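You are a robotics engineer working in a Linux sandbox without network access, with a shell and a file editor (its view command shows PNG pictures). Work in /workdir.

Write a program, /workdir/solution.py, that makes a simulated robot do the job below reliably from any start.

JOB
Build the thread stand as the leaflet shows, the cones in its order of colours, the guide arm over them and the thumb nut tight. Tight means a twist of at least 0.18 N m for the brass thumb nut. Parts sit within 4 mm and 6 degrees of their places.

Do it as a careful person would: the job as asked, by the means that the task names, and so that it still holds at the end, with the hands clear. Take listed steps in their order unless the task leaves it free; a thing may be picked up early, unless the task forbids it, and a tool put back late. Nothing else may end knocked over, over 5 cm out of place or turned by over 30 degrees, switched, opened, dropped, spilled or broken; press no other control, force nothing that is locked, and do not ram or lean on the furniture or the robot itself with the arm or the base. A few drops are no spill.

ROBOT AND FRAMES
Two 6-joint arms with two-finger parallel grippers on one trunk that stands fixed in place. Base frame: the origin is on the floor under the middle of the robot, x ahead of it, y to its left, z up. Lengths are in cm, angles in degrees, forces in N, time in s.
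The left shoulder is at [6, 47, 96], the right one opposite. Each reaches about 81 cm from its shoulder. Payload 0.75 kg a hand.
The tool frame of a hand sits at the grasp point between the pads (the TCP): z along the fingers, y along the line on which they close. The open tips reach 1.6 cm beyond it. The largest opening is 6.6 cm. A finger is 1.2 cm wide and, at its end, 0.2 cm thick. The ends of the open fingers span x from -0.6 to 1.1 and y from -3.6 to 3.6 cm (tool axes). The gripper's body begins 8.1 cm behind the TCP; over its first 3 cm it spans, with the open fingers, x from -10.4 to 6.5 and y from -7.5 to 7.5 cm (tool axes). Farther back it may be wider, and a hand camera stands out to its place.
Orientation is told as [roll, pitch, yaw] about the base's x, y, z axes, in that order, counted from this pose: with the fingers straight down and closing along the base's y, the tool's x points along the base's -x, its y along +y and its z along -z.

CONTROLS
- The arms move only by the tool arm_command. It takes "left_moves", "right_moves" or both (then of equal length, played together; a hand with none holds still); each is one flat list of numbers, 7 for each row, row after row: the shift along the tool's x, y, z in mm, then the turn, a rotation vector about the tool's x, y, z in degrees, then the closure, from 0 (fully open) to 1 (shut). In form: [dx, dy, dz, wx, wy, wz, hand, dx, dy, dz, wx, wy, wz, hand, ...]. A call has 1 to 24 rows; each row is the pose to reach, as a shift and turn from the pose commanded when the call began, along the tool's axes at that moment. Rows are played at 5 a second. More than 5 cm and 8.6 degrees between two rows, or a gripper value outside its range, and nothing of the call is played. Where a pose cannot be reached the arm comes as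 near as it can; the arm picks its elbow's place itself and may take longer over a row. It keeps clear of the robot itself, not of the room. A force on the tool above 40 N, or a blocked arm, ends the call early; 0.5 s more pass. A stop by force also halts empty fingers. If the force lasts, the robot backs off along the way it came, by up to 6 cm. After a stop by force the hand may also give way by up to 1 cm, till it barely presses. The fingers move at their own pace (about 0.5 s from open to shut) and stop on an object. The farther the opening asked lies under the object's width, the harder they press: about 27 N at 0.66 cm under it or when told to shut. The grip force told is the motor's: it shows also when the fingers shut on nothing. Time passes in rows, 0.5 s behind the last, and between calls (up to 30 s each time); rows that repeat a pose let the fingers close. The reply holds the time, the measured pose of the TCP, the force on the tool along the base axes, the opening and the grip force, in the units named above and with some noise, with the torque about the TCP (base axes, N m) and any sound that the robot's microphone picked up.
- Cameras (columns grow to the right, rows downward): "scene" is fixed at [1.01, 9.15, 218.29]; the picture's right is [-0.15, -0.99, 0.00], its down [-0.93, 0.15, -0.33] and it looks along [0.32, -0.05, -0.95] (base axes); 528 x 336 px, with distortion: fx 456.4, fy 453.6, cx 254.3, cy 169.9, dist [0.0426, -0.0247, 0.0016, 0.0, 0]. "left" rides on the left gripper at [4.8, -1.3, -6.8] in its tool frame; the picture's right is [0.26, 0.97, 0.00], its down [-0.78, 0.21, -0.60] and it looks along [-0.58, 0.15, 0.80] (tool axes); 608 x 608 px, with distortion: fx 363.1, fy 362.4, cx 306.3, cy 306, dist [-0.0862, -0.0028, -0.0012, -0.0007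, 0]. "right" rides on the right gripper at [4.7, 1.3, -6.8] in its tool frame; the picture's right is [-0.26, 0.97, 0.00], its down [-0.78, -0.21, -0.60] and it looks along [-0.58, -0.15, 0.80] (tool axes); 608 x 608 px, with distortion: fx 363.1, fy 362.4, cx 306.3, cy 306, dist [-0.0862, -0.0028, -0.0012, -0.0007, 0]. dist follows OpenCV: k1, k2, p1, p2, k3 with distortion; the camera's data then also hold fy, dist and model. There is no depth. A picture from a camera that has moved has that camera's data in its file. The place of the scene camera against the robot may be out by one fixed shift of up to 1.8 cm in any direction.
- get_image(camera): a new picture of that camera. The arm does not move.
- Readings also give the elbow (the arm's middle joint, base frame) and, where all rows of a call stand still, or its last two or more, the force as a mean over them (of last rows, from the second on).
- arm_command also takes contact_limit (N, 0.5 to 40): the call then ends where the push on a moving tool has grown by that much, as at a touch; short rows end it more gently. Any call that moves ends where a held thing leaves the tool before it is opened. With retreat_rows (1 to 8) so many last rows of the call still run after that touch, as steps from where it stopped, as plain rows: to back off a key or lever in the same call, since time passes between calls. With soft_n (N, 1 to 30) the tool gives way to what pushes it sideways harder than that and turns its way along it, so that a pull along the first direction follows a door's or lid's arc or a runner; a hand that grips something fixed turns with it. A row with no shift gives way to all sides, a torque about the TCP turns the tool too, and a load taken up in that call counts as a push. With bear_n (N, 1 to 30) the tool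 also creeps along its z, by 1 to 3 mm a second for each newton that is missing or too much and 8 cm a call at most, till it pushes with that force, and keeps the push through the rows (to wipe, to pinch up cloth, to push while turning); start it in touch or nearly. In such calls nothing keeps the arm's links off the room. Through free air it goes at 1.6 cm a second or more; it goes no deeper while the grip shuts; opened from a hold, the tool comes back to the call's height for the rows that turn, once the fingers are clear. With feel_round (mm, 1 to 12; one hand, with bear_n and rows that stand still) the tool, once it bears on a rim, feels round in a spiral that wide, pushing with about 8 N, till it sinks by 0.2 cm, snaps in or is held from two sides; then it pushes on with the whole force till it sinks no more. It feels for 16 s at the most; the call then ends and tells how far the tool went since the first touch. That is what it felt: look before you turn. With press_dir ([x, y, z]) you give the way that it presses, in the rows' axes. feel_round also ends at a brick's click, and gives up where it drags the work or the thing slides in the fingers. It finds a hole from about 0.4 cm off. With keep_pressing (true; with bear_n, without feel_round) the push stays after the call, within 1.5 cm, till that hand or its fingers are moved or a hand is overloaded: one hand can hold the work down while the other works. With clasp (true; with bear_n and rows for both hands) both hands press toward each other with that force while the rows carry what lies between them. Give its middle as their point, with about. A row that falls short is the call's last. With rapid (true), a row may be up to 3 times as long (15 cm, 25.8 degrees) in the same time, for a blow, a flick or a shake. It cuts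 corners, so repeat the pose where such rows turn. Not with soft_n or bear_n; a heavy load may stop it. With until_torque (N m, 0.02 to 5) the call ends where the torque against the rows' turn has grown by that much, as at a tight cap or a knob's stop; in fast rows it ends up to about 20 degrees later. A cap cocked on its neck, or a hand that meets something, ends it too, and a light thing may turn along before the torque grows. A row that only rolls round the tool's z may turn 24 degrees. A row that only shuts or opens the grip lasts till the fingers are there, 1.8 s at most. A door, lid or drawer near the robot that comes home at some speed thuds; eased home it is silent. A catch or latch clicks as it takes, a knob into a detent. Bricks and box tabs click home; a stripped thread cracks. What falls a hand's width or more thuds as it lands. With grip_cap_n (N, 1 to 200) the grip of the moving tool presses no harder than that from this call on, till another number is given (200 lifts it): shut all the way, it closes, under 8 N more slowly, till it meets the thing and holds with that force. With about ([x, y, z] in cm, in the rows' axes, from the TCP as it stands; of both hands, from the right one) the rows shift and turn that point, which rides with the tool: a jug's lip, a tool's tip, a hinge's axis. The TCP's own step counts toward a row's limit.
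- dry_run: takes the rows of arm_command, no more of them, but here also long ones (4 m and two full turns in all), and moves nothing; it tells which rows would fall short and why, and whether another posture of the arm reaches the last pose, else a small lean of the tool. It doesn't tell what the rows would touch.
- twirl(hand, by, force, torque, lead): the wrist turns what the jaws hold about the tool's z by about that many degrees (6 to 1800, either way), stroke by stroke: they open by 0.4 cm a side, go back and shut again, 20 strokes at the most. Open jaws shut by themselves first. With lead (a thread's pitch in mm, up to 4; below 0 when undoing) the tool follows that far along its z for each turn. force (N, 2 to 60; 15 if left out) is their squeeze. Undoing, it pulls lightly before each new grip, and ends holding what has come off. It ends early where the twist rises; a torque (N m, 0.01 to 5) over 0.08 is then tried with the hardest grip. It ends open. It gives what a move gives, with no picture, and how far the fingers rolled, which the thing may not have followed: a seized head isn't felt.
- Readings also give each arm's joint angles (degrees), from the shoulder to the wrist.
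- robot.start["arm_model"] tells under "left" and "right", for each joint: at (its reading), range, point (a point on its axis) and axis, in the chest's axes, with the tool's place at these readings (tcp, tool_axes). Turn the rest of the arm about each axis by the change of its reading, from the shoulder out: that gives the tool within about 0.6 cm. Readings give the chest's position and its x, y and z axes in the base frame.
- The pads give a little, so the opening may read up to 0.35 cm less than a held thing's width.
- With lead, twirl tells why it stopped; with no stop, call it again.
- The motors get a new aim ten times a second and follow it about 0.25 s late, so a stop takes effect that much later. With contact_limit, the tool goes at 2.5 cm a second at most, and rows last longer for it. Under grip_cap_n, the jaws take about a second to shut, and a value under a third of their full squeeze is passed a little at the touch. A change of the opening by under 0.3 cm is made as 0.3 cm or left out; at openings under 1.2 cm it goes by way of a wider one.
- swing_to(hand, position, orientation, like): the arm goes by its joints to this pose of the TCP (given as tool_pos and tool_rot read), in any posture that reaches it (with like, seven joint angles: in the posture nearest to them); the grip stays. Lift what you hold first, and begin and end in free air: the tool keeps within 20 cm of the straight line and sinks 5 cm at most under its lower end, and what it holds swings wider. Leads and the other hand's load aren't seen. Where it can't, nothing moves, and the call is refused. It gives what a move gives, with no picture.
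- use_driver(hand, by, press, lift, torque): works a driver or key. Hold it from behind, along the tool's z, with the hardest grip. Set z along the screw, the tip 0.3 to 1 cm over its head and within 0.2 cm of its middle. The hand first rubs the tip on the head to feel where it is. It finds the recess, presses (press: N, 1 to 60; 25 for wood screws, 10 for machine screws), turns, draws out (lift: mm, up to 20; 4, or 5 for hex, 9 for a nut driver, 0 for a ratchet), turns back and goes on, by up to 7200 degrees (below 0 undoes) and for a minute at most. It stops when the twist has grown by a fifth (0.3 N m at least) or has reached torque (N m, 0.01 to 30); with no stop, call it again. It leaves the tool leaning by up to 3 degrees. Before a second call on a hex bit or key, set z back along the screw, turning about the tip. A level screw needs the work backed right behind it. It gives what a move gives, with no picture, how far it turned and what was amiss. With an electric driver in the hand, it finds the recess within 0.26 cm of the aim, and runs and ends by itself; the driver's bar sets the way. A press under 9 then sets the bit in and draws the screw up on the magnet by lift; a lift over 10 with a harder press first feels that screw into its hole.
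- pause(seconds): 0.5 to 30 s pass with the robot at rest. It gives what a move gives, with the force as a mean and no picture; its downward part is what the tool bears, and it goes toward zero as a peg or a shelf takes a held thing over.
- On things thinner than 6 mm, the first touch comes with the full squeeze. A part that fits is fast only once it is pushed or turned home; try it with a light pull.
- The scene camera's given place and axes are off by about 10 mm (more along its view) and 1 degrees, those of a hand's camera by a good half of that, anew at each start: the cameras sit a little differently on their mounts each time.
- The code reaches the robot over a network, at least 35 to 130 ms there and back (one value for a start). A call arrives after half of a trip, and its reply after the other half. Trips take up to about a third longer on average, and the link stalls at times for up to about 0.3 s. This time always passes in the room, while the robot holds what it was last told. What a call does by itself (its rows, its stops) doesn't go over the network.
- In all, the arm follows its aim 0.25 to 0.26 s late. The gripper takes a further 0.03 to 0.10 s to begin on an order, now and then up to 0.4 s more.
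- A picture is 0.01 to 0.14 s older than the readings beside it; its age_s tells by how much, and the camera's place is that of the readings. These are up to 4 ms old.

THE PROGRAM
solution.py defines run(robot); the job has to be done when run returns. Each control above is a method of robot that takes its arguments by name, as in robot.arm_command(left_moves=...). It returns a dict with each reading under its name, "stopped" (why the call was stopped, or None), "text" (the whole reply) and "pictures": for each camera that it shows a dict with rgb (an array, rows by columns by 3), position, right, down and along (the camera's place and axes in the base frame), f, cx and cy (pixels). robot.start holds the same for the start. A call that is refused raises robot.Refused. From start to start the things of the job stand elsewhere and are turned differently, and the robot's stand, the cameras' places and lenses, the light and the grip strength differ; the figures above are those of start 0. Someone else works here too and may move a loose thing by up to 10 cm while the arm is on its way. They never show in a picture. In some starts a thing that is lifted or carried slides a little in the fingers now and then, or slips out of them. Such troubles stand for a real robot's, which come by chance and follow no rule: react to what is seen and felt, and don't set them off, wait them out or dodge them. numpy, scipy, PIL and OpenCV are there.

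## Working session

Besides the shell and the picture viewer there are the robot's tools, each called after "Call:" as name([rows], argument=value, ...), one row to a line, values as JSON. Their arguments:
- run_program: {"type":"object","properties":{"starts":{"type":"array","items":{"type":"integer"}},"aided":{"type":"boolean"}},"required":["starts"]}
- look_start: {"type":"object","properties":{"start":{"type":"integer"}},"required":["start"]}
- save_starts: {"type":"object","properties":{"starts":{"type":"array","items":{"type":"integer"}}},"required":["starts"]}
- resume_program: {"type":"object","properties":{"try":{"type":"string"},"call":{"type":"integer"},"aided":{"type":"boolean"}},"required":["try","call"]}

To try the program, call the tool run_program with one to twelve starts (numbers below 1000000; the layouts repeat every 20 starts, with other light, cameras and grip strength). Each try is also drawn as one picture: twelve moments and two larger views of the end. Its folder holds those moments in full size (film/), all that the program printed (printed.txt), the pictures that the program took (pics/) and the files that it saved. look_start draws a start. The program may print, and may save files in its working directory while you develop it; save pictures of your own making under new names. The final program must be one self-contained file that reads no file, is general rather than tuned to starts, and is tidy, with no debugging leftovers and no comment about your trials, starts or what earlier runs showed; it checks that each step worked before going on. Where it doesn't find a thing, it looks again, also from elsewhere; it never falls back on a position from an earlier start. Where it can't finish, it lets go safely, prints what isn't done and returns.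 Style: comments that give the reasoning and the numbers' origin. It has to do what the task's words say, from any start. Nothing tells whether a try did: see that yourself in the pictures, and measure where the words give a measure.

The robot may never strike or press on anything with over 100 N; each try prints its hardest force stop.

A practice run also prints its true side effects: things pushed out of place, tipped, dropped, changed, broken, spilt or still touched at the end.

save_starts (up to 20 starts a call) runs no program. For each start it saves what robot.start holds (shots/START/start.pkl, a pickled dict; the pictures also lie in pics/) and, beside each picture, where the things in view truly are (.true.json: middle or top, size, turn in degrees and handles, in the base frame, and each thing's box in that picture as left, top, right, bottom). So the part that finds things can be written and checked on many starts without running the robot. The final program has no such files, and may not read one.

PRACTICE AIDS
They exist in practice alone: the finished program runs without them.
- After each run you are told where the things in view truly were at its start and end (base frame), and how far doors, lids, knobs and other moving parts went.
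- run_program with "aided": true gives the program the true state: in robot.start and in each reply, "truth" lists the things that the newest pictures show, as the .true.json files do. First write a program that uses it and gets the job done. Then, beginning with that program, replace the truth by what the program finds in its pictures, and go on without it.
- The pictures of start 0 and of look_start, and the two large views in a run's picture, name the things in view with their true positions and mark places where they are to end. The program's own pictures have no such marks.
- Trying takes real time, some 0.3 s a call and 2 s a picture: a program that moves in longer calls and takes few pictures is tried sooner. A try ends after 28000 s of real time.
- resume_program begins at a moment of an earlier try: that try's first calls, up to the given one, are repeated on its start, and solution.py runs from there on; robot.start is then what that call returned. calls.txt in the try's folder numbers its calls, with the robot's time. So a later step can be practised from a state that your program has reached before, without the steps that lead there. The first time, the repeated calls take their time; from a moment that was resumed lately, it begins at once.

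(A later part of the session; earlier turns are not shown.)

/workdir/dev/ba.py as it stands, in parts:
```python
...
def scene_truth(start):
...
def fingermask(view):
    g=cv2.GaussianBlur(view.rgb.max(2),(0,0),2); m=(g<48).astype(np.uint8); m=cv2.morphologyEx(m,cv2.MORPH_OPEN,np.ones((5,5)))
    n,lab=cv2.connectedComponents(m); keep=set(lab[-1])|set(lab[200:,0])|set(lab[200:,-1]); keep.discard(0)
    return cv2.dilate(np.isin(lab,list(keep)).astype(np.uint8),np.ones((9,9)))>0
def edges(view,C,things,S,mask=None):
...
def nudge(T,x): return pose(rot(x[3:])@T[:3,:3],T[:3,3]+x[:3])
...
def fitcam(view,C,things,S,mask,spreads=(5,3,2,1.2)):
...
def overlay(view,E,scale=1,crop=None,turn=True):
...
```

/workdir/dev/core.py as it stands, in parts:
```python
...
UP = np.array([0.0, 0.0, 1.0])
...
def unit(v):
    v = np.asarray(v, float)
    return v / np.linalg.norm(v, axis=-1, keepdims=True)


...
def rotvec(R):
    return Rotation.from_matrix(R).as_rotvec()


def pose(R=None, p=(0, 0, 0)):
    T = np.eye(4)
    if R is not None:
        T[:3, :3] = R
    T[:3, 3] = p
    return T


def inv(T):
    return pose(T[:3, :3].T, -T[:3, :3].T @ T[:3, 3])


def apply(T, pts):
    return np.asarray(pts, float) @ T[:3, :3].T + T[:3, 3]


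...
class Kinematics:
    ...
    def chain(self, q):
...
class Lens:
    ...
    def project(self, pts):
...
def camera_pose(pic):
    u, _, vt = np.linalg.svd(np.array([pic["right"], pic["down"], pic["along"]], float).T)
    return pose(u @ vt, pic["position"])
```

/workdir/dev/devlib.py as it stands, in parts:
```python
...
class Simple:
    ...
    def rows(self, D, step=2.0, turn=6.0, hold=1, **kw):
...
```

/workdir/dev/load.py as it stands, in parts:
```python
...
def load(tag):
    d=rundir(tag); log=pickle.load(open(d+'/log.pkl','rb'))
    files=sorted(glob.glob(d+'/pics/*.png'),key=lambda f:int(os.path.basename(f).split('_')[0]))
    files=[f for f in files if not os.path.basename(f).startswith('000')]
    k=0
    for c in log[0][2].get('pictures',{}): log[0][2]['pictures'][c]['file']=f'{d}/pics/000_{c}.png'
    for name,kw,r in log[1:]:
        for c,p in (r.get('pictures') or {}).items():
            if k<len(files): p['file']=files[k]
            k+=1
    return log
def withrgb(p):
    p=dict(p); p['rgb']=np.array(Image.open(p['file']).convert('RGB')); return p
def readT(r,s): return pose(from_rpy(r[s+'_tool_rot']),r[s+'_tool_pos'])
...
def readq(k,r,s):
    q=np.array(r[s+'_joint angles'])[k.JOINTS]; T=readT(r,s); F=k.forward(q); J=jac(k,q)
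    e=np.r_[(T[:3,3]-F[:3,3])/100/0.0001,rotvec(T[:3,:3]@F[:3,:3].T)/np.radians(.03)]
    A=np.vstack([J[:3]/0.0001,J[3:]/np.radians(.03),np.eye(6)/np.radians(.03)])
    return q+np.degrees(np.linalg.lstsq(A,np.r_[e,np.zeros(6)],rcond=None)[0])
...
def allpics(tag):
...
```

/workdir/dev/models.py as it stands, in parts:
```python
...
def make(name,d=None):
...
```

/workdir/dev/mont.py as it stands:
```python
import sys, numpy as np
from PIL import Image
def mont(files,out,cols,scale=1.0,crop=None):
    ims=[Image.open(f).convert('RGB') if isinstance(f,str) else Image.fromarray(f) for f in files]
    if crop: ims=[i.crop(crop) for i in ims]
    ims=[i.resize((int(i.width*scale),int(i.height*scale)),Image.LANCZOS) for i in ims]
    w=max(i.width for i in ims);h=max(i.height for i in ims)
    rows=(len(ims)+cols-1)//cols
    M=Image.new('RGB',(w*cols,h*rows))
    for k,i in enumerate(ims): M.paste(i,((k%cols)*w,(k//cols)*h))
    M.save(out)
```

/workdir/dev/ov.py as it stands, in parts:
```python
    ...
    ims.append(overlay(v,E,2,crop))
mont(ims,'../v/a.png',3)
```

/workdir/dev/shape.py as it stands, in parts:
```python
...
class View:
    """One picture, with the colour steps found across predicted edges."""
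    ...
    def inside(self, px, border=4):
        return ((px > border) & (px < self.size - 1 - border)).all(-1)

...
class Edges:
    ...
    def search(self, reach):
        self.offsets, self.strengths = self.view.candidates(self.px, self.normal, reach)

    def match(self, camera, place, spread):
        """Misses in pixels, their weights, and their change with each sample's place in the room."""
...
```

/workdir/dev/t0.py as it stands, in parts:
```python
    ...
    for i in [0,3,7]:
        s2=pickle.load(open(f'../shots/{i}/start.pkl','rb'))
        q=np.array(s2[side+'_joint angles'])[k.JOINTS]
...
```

View /workdir/v/a.png

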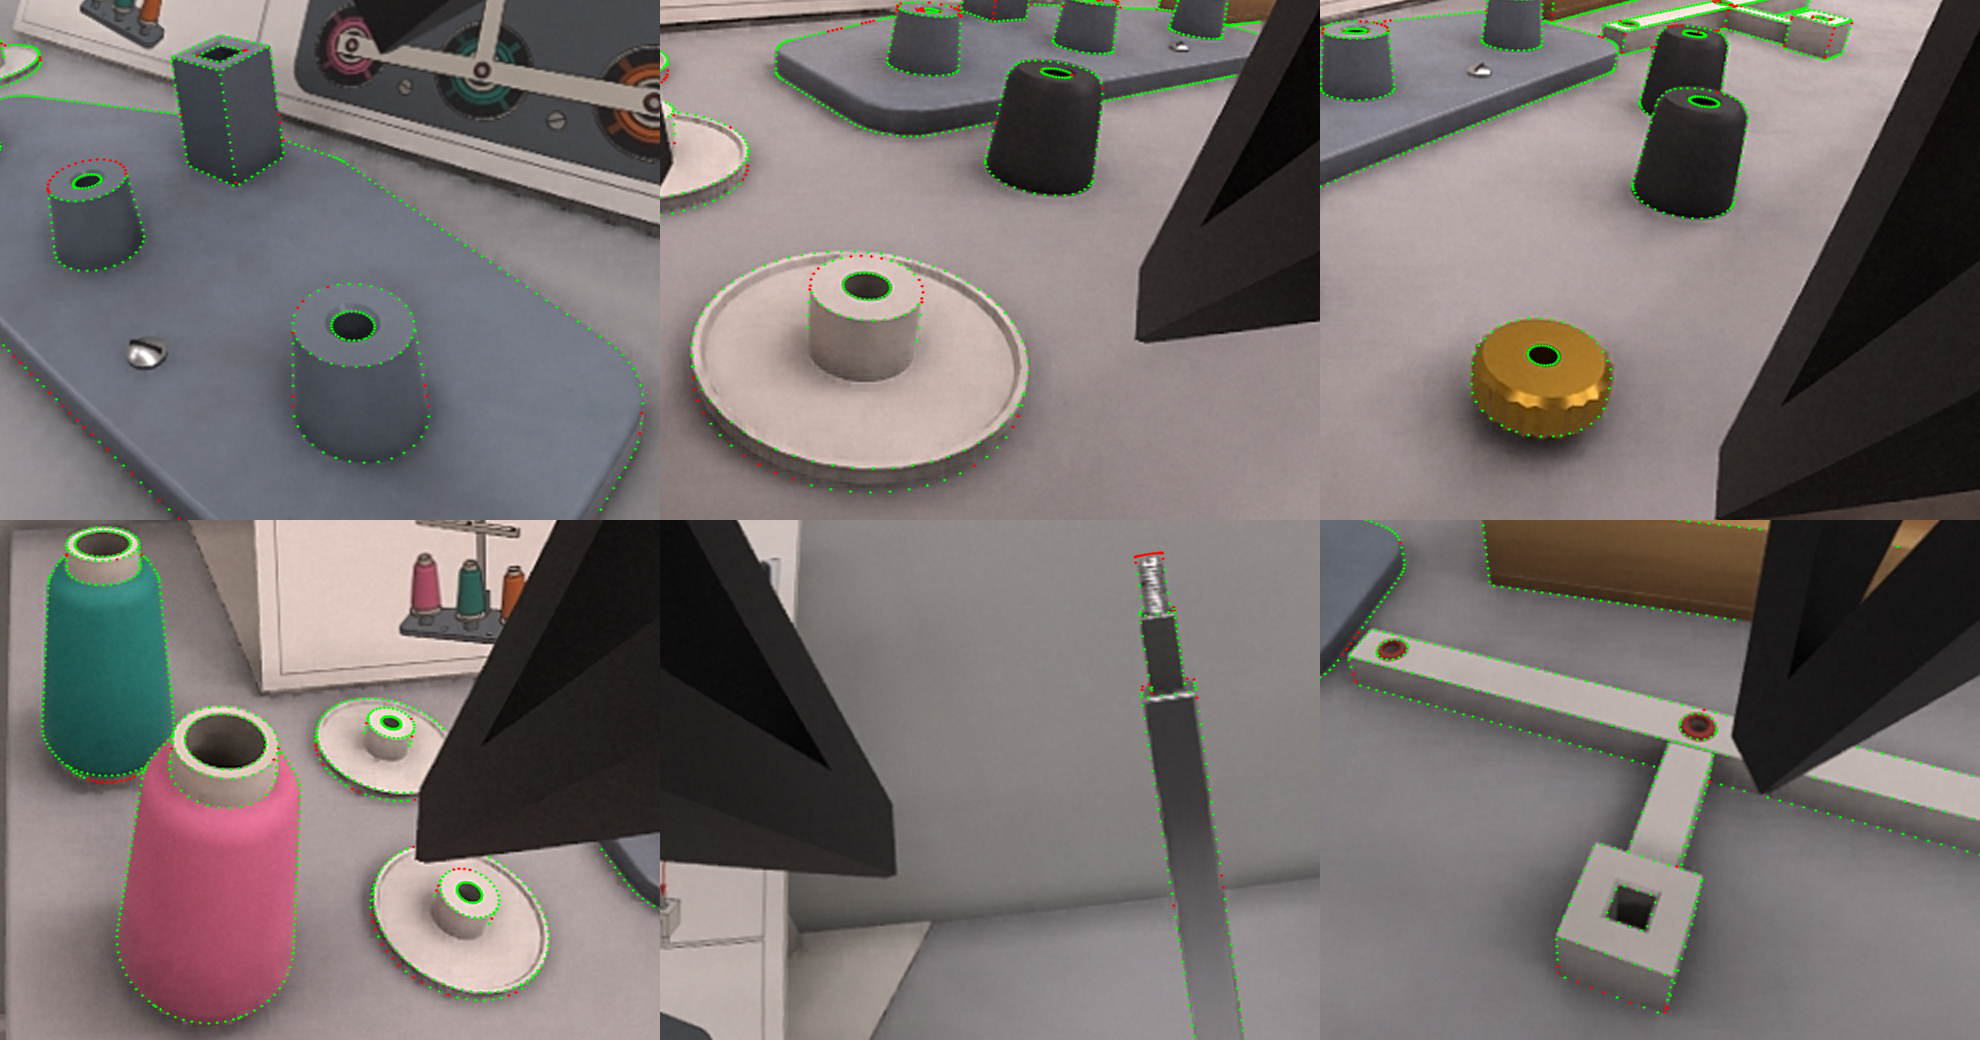

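```bash
cd /workdir/dev; export OMP_NUM_THREADS=1 OPENBLAS_NUM_THREADS=1; python - <<'E'
import json
D=json.load(open('dims.json'))
D['base'].update(front=-3.88,side=13.92,knee=4.47,back=8.27,backw=2.86,rad=1.9,th=1.0,pitch=9.5,rb=1.4,rt=1.2,hb=3.2,rc=.54,rh=.43,dc=.1,sx=6,sw=1.2,sh=5.2)
D['rack'].update(w=2.2,y0=-17.5,y1=2.5,h=3.6); D['spindle'].update(r=.4,c=.1); D['mast'].update(h1=19.0,h2=20.75,w2=.39,h3=21.95,rs=.29)
D['dish'].update(R=3.0,hr=.46,h=1.6); D['nut'].update(h=1.42,z1=.58,z2=1.18); D['guide'].update(hh=1.82,sh=1.2,bh=1.2,sw=.6,bl=10.7,pe=9.5); D['sleeve'].update(h=3.18)
json.dump(D,open('dims.json','w'))
E
cat > t8.py <<'E'
from ba import *
S={n:make(n) for n in D if n!='finger'}
cams=pickle.load(open('cams.pkl','rb')); out=[]
for tag in ('003_start9','005_start9','004_start9','004_start0','004_start7'):
    P=allpics(tag); things=scene_truth(P['0left']['start']); log=load(tag)
    for k,p in P.items():
        if (tag,k) not in cams: continue
        v=View(withrgb(p)); C,q,H=fitcam(v,cams[tag,k][0],things,S,fingermask(v),(3,1.5,1))
        s=p['side']; kin=Kinematics(p['start'],s); n=p['n']
        qs=[readq(kin,l[2],s) for l in log[:n+1] if s+'_joint angles' in l[2]][-8:]
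        out.append(dict(tag=tag,k=k,side=s,C=C,C0=camera_pose(p),q=qs[-1],hist=qs,quality=q,H=H,kin=kin,reading=p['reading']))
pickle.dump(out,open('camfits.pkl','wb')); print(np.sort([o['quality'] for o in out])[::8])
E
python t8.py; cat > t9.py <<'E'
from load import *
import sys
out=pickle.load(open('camfits.pkl','rb'))
def grav(k,q):
    T,P,A=k.chain(q); pts=[P[2],P[4],P[4]+T[:3,2]*8-T[:3,0]*1.0]
    return np.array([sum(m*(np.cross(A[j],p-P[j])@-UP*-1 if 0 else np.cross(p-P[j],-UP)@A[j])/100 for p,lim,m in zip(pts,(2,3,6),(8,4,8)) if j<lim) for j in range(6)])
def design(o,mode):
    k,q=o['kin'],o['q']; T,P,A=k.chain(q); C=o['C0']; p=C[:3,3]
    Jq=np.vstack([np.cross(A,p-P).T,A.T])*np.pi/180
    Jm=np.zeros((6,6)); Jm[:3,:3]=C[:3,:3]; Jm[3:,3:]=C[:3,:3]*np.pi/180
    cols=[Jq,Jm]; sd=[3]*6+[.5]*3+[.6]*3
    g=grav(k,q)
    if 'g' in mode: cols.append((Jq*g)[:,1:5]); sd+=[1,1,3,3]
    if 's' in mode: cols.append((Jq*np.tanh(g/.05))[:,3:5]); sd+=[1,1]
    if 'b' in mode:
        sg=np.zeros(6)
        for a,b in zip(o['hist'][:-1],o['hist'][1:]): sg=np.clip(sg+(b-a)/.3,-1,1)
        cols.append(Jq*sg); sd+=[.5]*6
    if 'q' in mode: cols.append(Jq*(q-[45,25,80,0,50,0])/60); sd+=[1]*6
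    if 't' in mode: cols.append(np.eye(6)[:,:3]); sd+=[1]*3
    if 'r' in mode:
        B=np.vstack([np.cross(np.eye(3),p-P[0]).T,np.eye(3)])*np.pi/180; cols.append(B[:,:2]); sd+=[1]*2
    return np.hstack(cols),np.array(sd,float)
if __name__=='__main__':
  for st in ('start9','start0','start7'):
    for side in ('left','right'):
        O=[o for o in out if o['tag'].endswith(st) and o['side']==side and o['quality']>.55]
        Y=np.array([np.r_[o['C'][:3,3]-o['C0'][:3,3],rotvec(o['C'][:3,:3]@o['C0'][:3,:3].T)] for o in O]); U=np.array([1,1,1,57.3,57.3,57.3])
        print(st,side,len(O),'raw',(Y*U).mean(0),(Y*U).std(0))
        for mode in sys.argv[1:]:
            A=np.array([design(o,mode)[0] for o in O]); sd=design(O[0],mode)[1]; W=U/.1; w=np.ones(len(O))
            for it in range(4):
                M=(A*W[:,None]*w[:,None,None]).reshape(-1,len(sd)); x=np.linalg.solve(M.T@M+np.diag(1/sd**2),M.T@(Y*W*w[:,None]).ravel()); r=(Y-A@x)*U
                n=np.linalg.norm(r,axis=1); w=(n<4*np.median(n))*1.
            print('  ',mode,int(w.sum()),r[w>0].std(0),x if mode==sys.argv[-1] else '')
E
python t9.py o g gb gq gt gr gs
```

```text
[0.3  0.57 0.58 0.6  0.61 0.61 0.62 0.63 0.63 0.64 0.65 0.66 0.66 0.67 0.67 0.68 0.68 0.69 0.71 0.72]
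start9 left 34 raw [ 0.35  0.26 -0.13  2.92 -0.09 -2.74] [0.31 0.35 0.14 1.23 0.9  0.87]
   o 34 [0.08 0.09 0.17 0.1  0.17 0.07] 
   g 34 [0.08 0.1  0.14 0.12 0.17 0.07] 
   gb 34 [0.08 0.09 0.15 0.12 0.16 0.07] 
   gq 34 [0.08 0.08 0.14 0.12 0.17 0.08] 
   gt 34 [0.05 0.03 0.06 0.09 0.13 0.06] 
   gr 34 [0.06 0.09 0.13 0.13 0.14 0.08] 
   gs 34 [0.08 0.09 0.15 0.13 0.17 0.07] [ 0.02  1.22 -1.23 -1.35  2.44 -2.06  0.12  0.16 -0.02  0.19  0.38  0.54 -0.02  0.03  0.43  0.13 -0.06 -0.1 ]
start9 right 42 raw [ 0.07 -0.62  0.7   0.66 -0.58  2.85] [0.36 0.16 0.08 0.97 1.35 0.88]
   o 42 [0.07 0.06 0.09 0.09 0.14 0.12] 
   g 42 [0.07 0.06 0.08 0.1  0.13 0.11] 
   gb 42 [0.07 0.06 0.09 0.1  0.13 0.11] 
   gq 42 [0.07 0.05 0.09 0.09 0.13 0.09] 
   gt 41 [0.07 0.05 0.06 0.07 0.09 0.1 ] 
   gr 41 [0.06 0.06 0.09 0.08 0.1  0.11] 
   gs 42 [0.07 0.06 0.08 0.09 0.13 0.12] [-0.51 -0.4   0.39  1.53 -0.64 -4.35 -0.22  0.57 -0.34 -0.15  0.54  0.34  0.01 -0.03  0.41 -0.14 -0.05  0.02]
start0 left 20 raw [ 0.71  0.02 -0.64 -3.41  1.47  2.47] [0.43 0.48 0.29 0.6  1.03 0.99]
   o 20 [0.08 0.09 0.1  0.09 0.12 0.12] 
   g 20 [0.09 0.08 0.09 0.08 0.11 0.11] 
   gb 20 [0.09 0.08 0.09 0.08 0.1  0.1 ] 
   gq 20 [0.08 0.08 0.09 0.09 0.11 0.1 ] 
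   gt 20 [0.05 0.06 0.04 0.08 0.1  0.1 ] 
   gr 20 [0.08 0.07 0.08 0.08 0.12 0.1 ] 
   gs 20 [0.09 0.08 0.09 0.08 0.11 0.11] [-1.23 -0.96  2.41  4.1  -1.55 -0.43  0.31 -0.22  1.37  0.46 -0.24 -0.23  0.02 -0.34  0.47 -0.13 -0.02  0.12]
start0 right 17 raw [ 0.85  0.96 -1.05 -1.01 -0.63 -0.8 ] [0.49 0.52 0.43 0.49 0.64 0.35]
   o 17 [0.09 0.1  0.12 0.13 0.15 0.09] 
   g 17 [0.08 0.11 0.09 0.12 0.11 0.09] 
   gb 17 [0.08 0.11 0.09 0.1  0.11 0.08] 
   gq 17 [0.08 0.1  0.09 0.11 0.09 0.09] 
   gt 17 [0.08 0.07 0.1  0.1  0.11 0.08] 
   gr 17 [0.07 0.08 0.08 0.12 0.11 0.08] 
   gs 17 [0.08 0.11 0.09 0.11 0.11 0.1 ] [ 0.54  1.02  0.21 -1.63 -0.08  1.76  0.29  0.04  1.4  -0.   -0.42 -0.34 -0.04 -0.23  0.42 -0.4  -0.1  -0.06]
start7 left 15 raw [-0.4  -0.68 -0.24  1.53 -1.76  0.53] [0.33 0.15 0.2  1.23 1.06 1.03]
   o 15 [0.14 0.08 0.04 0.15 0.15 0.1 ] 
   g 15 [0.15 0.08 0.05 0.15 0.09 0.09] 
   gb 15 [0.14 0.08 0.05 0.16 0.09 0.06] 
   gq 15 [0.12 0.08 0.06 0.16 0.09 0.07] 
   gt 15 [0.05 0.06 0.04 0.11 0.11 0.05] 
   gr 15 [0.07 0.04 0.05 0.09 0.06 0.07] 
   gs 15 [0.14 0.09 0.05 0.15 0.09 0.1 ] [ 1.54  0.25  0.2  -4.22 -1.09  3.86  0.07  0.05 -0.04  0.24  0.13  0.01  0.01 -0.11  0.2   0.74  0.05  0.19]
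start7 right 20 raw [-0.8  -0.27  0.99  1.82  0.04 -0.89] [0.7  0.3  0.44 0.76 0.92 0.95]
   o 20 [0.1  0.1  0.1  0.08 0.14 0.07] 
   g 20 [0.1  0.09 0.1  0.08 0.13 0.08] 
   gb 20 [0.11 0.09 0.09 0.07 0.12 0.07] 
   gq 20 [0.11 0.08 0.09 0.08 0.11 0.09] 
   gt 20 [0.12 0.06 0.07 0.08 0.12 0.08] 
   gr 20 [0.09 0.08 0.09 0.08 0.13 0.06] 
   gs 20 [0.1  0.1  0.1  0.07 0.11 0.08] [ 0.15 -0.41 -0.04  0.84 -2.02  0.99 -0.18  0.21 -1.4   0.06  0.33  0.19 -0.01  0.23 -0.57 -0.    0.16 -0.02]
```

```bash
cd /workdir/dev; python - <<'E'
s=open('t9.py').read()
s=s.replace("    return np.hstack(cols)","""    if 'l' in mode: cols.append(np.vstack([np.array([unit(P[2]-P[1]),unit(P[4]-P[2])]).T,np.zeros((3,2))])); sd+=[.3]*2
    return np.hstack(cols)""").replace("r[w>0].std(0),x","r[w>0].std(0),np.round(x,1).tolist()")
open('t9.py','w').write(s)
E
python t9.py t gt tr gtrl gtrq gtr
```

```text
start9 left 34 raw [ 0.35  0.26 -0.13  2.92 -0.09 -2.74] [0.31 0.35 0.14 1.23 0.9  0.87]
   t 34 [0.05 0.03 0.04 0.08 0.15 0.06] 
   gt 34 [0.05 0.03 0.06 0.09 0.13 0.06] 
   tr 34 [0.06 0.04 0.05 0.09 0.11 0.06] 
   gtrl 34 [0.06 0.04 0.04 0.08 0.11 0.06] 
   gtrq 34 [0.06 0.04 0.05 0.08 0.11 0.06] 
   gtr 34 [0.06 0.04 0.05 0.08 0.11 0.06] [0.4, -0.4, -0.2, -1.3, 2.3, -1.8, 0.0, 0.1, -0.1, 0.2, 0.5, 0.5, 0.0, 0.0, -0.1, -0.0, 0.7, -0.0, -0.1, 0.4, 0.2]
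start9 right 42 raw [ 0.07 -0.62  0.7   0.66 -0.58  2.85] [0.36 0.16 0.08 0.97 1.35 0.88]
   t 41 [0.07 0.05 0.06 0.08 0.1  0.1 ] 
   gt 41 [0.07 0.05 0.06 0.07 0.09 0.1 ] 
   tr 41 [0.06 0.05 0.06 0.07 0.1  0.1 ] 
   gtrl 41 [0.06 0.05 0.06 0.07 0.1  0.1 ] 
   gtrq 41 [0.06 0.05 0.06 0.06 0.1  0.08] 
   gtr 41 [0.06 0.05 0.06 0.07 0.1  0.1 ] [-0.5, -0.1, -0.3, 1.4, -0.6, -4.2, -0.2, 0.6, -0.3, -0.1, 0.6, 0.2, 0.0, 0.0, -0.0, -0.1, -0.2, -0.2, 0.0, -0.0, 0.2]
start0 left 20 raw [ 0.71  0.02 -0.64 -3.41  1.47  2.47] [0.43 0.48 0.29 0.6  1.03 0.99]
   t 20 [0.05 0.06 0.03 0.1  0.11 0.1 ] 
   gt 20 [0.05 0.06 0.04 0.08 0.1  0.1 ] 
   tr 20 [0.05 0.05 0.03 0.1  0.11 0.1 ] 
   gtrl 20 [0.05 0.06 0.04 0.08 0.1  0.1 ] 
   gtrq 20 [0.05 0.06 0.04 0.09 0.09 0.09] 
   gtr 20 [0.05 0.06 0.04 0.08 0.1  0.1 ] [-1.2, 0.0, 1.4, 4.0, -1.4, -0.4, 0.3, -0.3, 1.5, 0.5, -0.2, -0.2, -0.0, -0.3, 0.3, 0.2, -0.4, 0.3, 0.2, -0.1, -0.0]
start0 right 17 raw [ 0.85  0.96 -1.05 -1.01 -0.63 -0.8 ] [0.49 0.52 0.43 0.49 0.64 0.35]
   t 17 [0.08 0.06 0.11 0.11 0.15 0.07] 
   gt 17 [0.08 0.07 0.1  0.1  0.11 0.08] 
   tr 17 [0.07 0.06 0.08 0.1  0.14 0.08] 
   gtrl 17 [0.07 0.06 0.08 0.11 0.1  0.08] 
   gtrq 17 [0.05 0.06 0.08 0.1  0.1  0.08] 
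   gtr 17 [0.06 0.07 0.08 0.11 0.1  0.08] [0.5, 0.5, -0.5, -1.9, -0.4, 1.7, 0.3, -0.1, 1.5, -0.0, -0.5, -0.3, -0.0, 0.0, -0.3, -0.4, -0.0, 0.1, 0.3, 0.0, 0.5]
start7 left 15 raw [-0.4  -0.68 -0.24  1.53 -1.76  0.53] [0.33 0.15 0.2  1.23 1.06 1.03]
   t 15 [0.05 0.05 0.03 0.08 0.17 0.06] 
   gt 15 [0.05 0.06 0.04 0.11 0.11 0.05] 
   tr 15 [0.05 0.03 0.04 0.09 0.1  0.06] 
   gtrl 15 [0.04 0.04 0.04 0.08 0.08 0.06] 
   gtrq 15 [0.04 0.04 0.02 0.06 0.06 0.05] 
   gtr 15 [0.04 0.04 0.04 0.08 0.08 0.06] [1.2, -0.8, 0.8, -3.9, -0.8, 3.3, 0.1, 0.1, -0.1, 0.2, 0.1, -0.1, 0.0, -0.2, -0.4, 0.4, -0.2, -0.3, -0.0, 0.8, 0.4]
start7 right 20 raw [-0.8  -0.27  0.99  1.82  0.04 -0.89] [0.7  0.3  0.44 0.76 0.92 0.95]
   t 20 [0.11 0.07 0.07 0.08 0.14 0.07] 
   gt 20 [0.12 0.06 0.07 0.08 0.12 0.08] 
   tr 20 [0.09 0.06 0.04 0.08 0.12 0.06] 
   gtrl 20 [0.08 0.06 0.03 0.08 0.11 0.06] 
   gtrq 20 [0.08 0.06 0.05 0.08 0.1  0.07] 
   gtr 20 [0.08 0.06 0.05 0.08 0.11 0.06] [-0.2, 0.1, -0.2, 0.5, -2.0, 0.6, -0.2, 0.0, -1.2, 0.1, 0.3, 0.2, -0.0, 0.1, -0.0, -0.0, -0.5, -0.1, 0.3, 0.2, 0.4]
```

```bash
cd /workdir/dev; export OMP_NUM_THREADS=1 OPENBLAS_NUM_THREADS=1; cat > t10.py <<'E'
from ba import *
groups={}
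for i in range(20):
    s=pickle.load(open(f'../shots/{i}/start.pkl','rb'))
    for c in ('left','right'):
        groups[i,c]=[(View(s['pictures'][c]),s[c+'_width'])]
NOM={c:inv(readT(s,c))@camera_pose(s['pictures'][c]) for c in ('left','right')}
acc={c:[] for c in NOM}
for i in (9,0,7):
    for k,p in allpics(f'004_start{i}').items():
        if p['side']=='scene' or isinstance(k,str): continue
        w=p['reading'][p['side']+'_width']; acc[p['side']].append(inv(readT(p['reading'],p['side']))@camera_pose(p))
        if 2<w<6 or k%5==0 and w>6: groups[i,p['side']].append((View(withrgb(p)),w))
for c in NOM:
    A=np.array(acc[c]); u,_,vt=np.linalg.svd(A[:,:3,:3].mean(0)); NOM[c]=pose(u@vt,A[:,:3,3].mean(0)); print(c,np.round(NOM[c][:3].ravel(),3).tolist(),A[:,:3,3].std(0))
def fingers(w): return [('finger+',pose(None,[0,w/2,0])),('finger-',pose(None,[0,-w/2,0]))]
S={n:make(n) for n in ('finger+','finger-')}
def coarse_f(v,C,w):
    th=fingers(w); E=edges(v,C,th,S); P=np.vstack([apply(inv(C)@T,e.points) for e,(n,T) in zip(E,th)]); N=np.vstack([e.normal for e in E]); px=np.vstack([e.px for e in E])
    mid=np.vstack([np.tile(v.lens.project(apply(inv(C)@T,[0,(1 if n[-1]=='+' else -1)*.8,-1.5])),(len(e.px),1)) for e,(n,T) in zip(E,th)])
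    N=N*np.sign(((px-mid)*N).sum(1))[:,None]
    g=np.log(cv2.GaussianBlur(v.colour[...,0],(0,0),2)+15)
    G=np.stack(np.meshgrid(np.arange(-1.3,1.31,.1),np.arange(-1.3,1.31,.1),np.arange(-2.5,2.6,.25)),-1).reshape(-1,3)
    q=v.lens.project(P[None]-G[:,None]); f=lambda q:g[np.clip(q[...,1].astype(int),0,607),np.clip(q[...,0].astype(int),0,607)]
    sc=(np.clip(f(q+5*N)-f(q-5*N),-.6,.6)*v.inside(q)).mean(1); return C@pose(None,G[sc.argmax()])
M={k:coarse_f(g[0][0],NOM[k[1]],g[0][1]) for k,g in groups.items()}
par=['ax','az','bx','bz','t','ux','uy','oy','ox','lx','ly']; D0=dict(D['finger'])
for sp in (8,6,5,4,3,3,2,2,1.5,1.5,1.2,1.2,1,1):
    S={n:make(n) for n in S}; dS={}
    for n in S:
        for a in par:
            d=dict(D['finger']); d[a]+=1e-6; dS[n,a]=(make(n,d).rows[:,:3]-S[n].rows[:,:3])/1e-6
    N=len(par); H=np.eye(N)*10; g=np.array([10*(D0[a]-D['finger'][a]) for a in par]); keep=[]; Q={}
    for k,G in groups.items():
        C=M[k]; A=np.zeros((N+6,N+6)); b=np.zeros(N+6); sw=tw=0
        for v,w in G:
            th=fingers(w)
            for (n,T),e in zip(th,edges(v,C,th,S)):
                e.search(int(3*sp)+2); r,w_,a,X=e.match(C,T,sp); w_=w_/len(G)**.5; sw+=w_.sum(); tw+=e.weight.sum()/len(G)**.5
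                J=np.c_[np.array([(dS[n,p][e.index]*a).sum(1) for p in par]).T,-a,-np.cross(X-C[:3,3],a)]; A+=J.T@(J*w_[:,None]); b+=J.T@(w_*r)
        R=NOM[k[1]][:3,:3]; W=np.zeros((6,6)); W[:3,:3]=R@np.diag(1/np.array([.3,.3,.9])**2)@R.T; W[3:,3:]=np.eye(3)/np.radians(.4)**2
        A[N:,N:]+=W; b[N:]+=W@np.r_[NOM[k[1]][:3,3]-C[:3,3],rotvec(R@C[:3,:3].T)]; Q[k]=sw/tw
        Ki=np.linalg.inv(A[N:,N:]); H+=A[:N,:N]-A[:N,N:]@Ki@A[N:,:N]; g+=b[:N]-A[:N,N:]@Ki@b[N:]; keep.append((k,Ki,A[N:,:N],b[N:]))
    x=np.linalg.solve(H,g)
    for a,d in zip(par,x): D['finger'][a]+=d
    for k,Ki,B,b in keep: M[k]=nudge(M[k],Ki@(b-B@x))
print({a:round(float(v),2) for a,v in D['finger'].items()}, np.sort(list(Q.values()))[::4])
X=np.array([np.r_[(inv(NOM[k[1]])@M[k])[:3,3],np.degrees(rotvec((inv(NOM[k[1]])@M[k])[:3,:3]))] for k in M]); print(X.mean(0),X.std(0),abs(X).max(0))
for k,x in zip(M,X):
    if k[0] in (9,0,7): print(k,x)
json.dump(D,open('dims.json','w'))
ims=[]
for k,j in (((9,'left'),-1),((9,'right'),-2),((5,'left'),0)):
    v,w=groups[k][j]; th=fingers(w); E=edges(v,M[k],th,S)
    for e,(n,T) in zip(E,th): e.search(5); e.match(M[k],T,1)
    ims.append(overlay(v,E))
mont(ims,'../v/a.png',3)
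E
rm -f ../v/a.png; python t10.py
```

```text
left [0.256, -0.776, -0.577, 4.731, 0.967, 0.206, 0.152, -1.25, 0.0, -0.597, 0.802, -6.864] [0.07 0.04 0.03]
right [-0.256, -0.776, -0.577, 4.785, 0.967, -0.206, -0.153, 1.289, 0.0, -0.597, 0.803, -6.738] [0.09 0.11 0.05]
{'ax': 0.83, 'az': 1.66, 'bx': -0.16, 'bz': 1.63, 't': 0.17, 'ux': -2.17, 'uy': 0.55, 'lx': 2.1, 'ly': 0.3, 'ox': 1.97, 'oy': 2.61} [0.75 0.76 0.77 0.77 0.77 0.78 0.78 0.78 0.79 0.79]
[-0.08  0.02  0.06  0.    0.01  0.09] [0.33 0.39 0.82 0.28 0.31 0.35] [0.98 0.75 1.6  0.62 0.95 0.95]
(0, 'left') [ 0.22 -0.34  1.49  0.46  0.03 -0.38]
(0, 'right') [ 0.36 -0.19  1.6  -0.06 -0.95  0.35]
(7, 'left') [ 0.08  0.03 -0.06  0.19  0.23 -0.09]
(7, 'right') [-0.13  0.09 -1.3   0.16  0.04  0.54]
(9, 'left') [-0.01 -0.02 -0.04  0.19  0.73  0.18]
(9, 'right') [-0.22  0.54 -0.27 -0.18  0.46  0.21]
```

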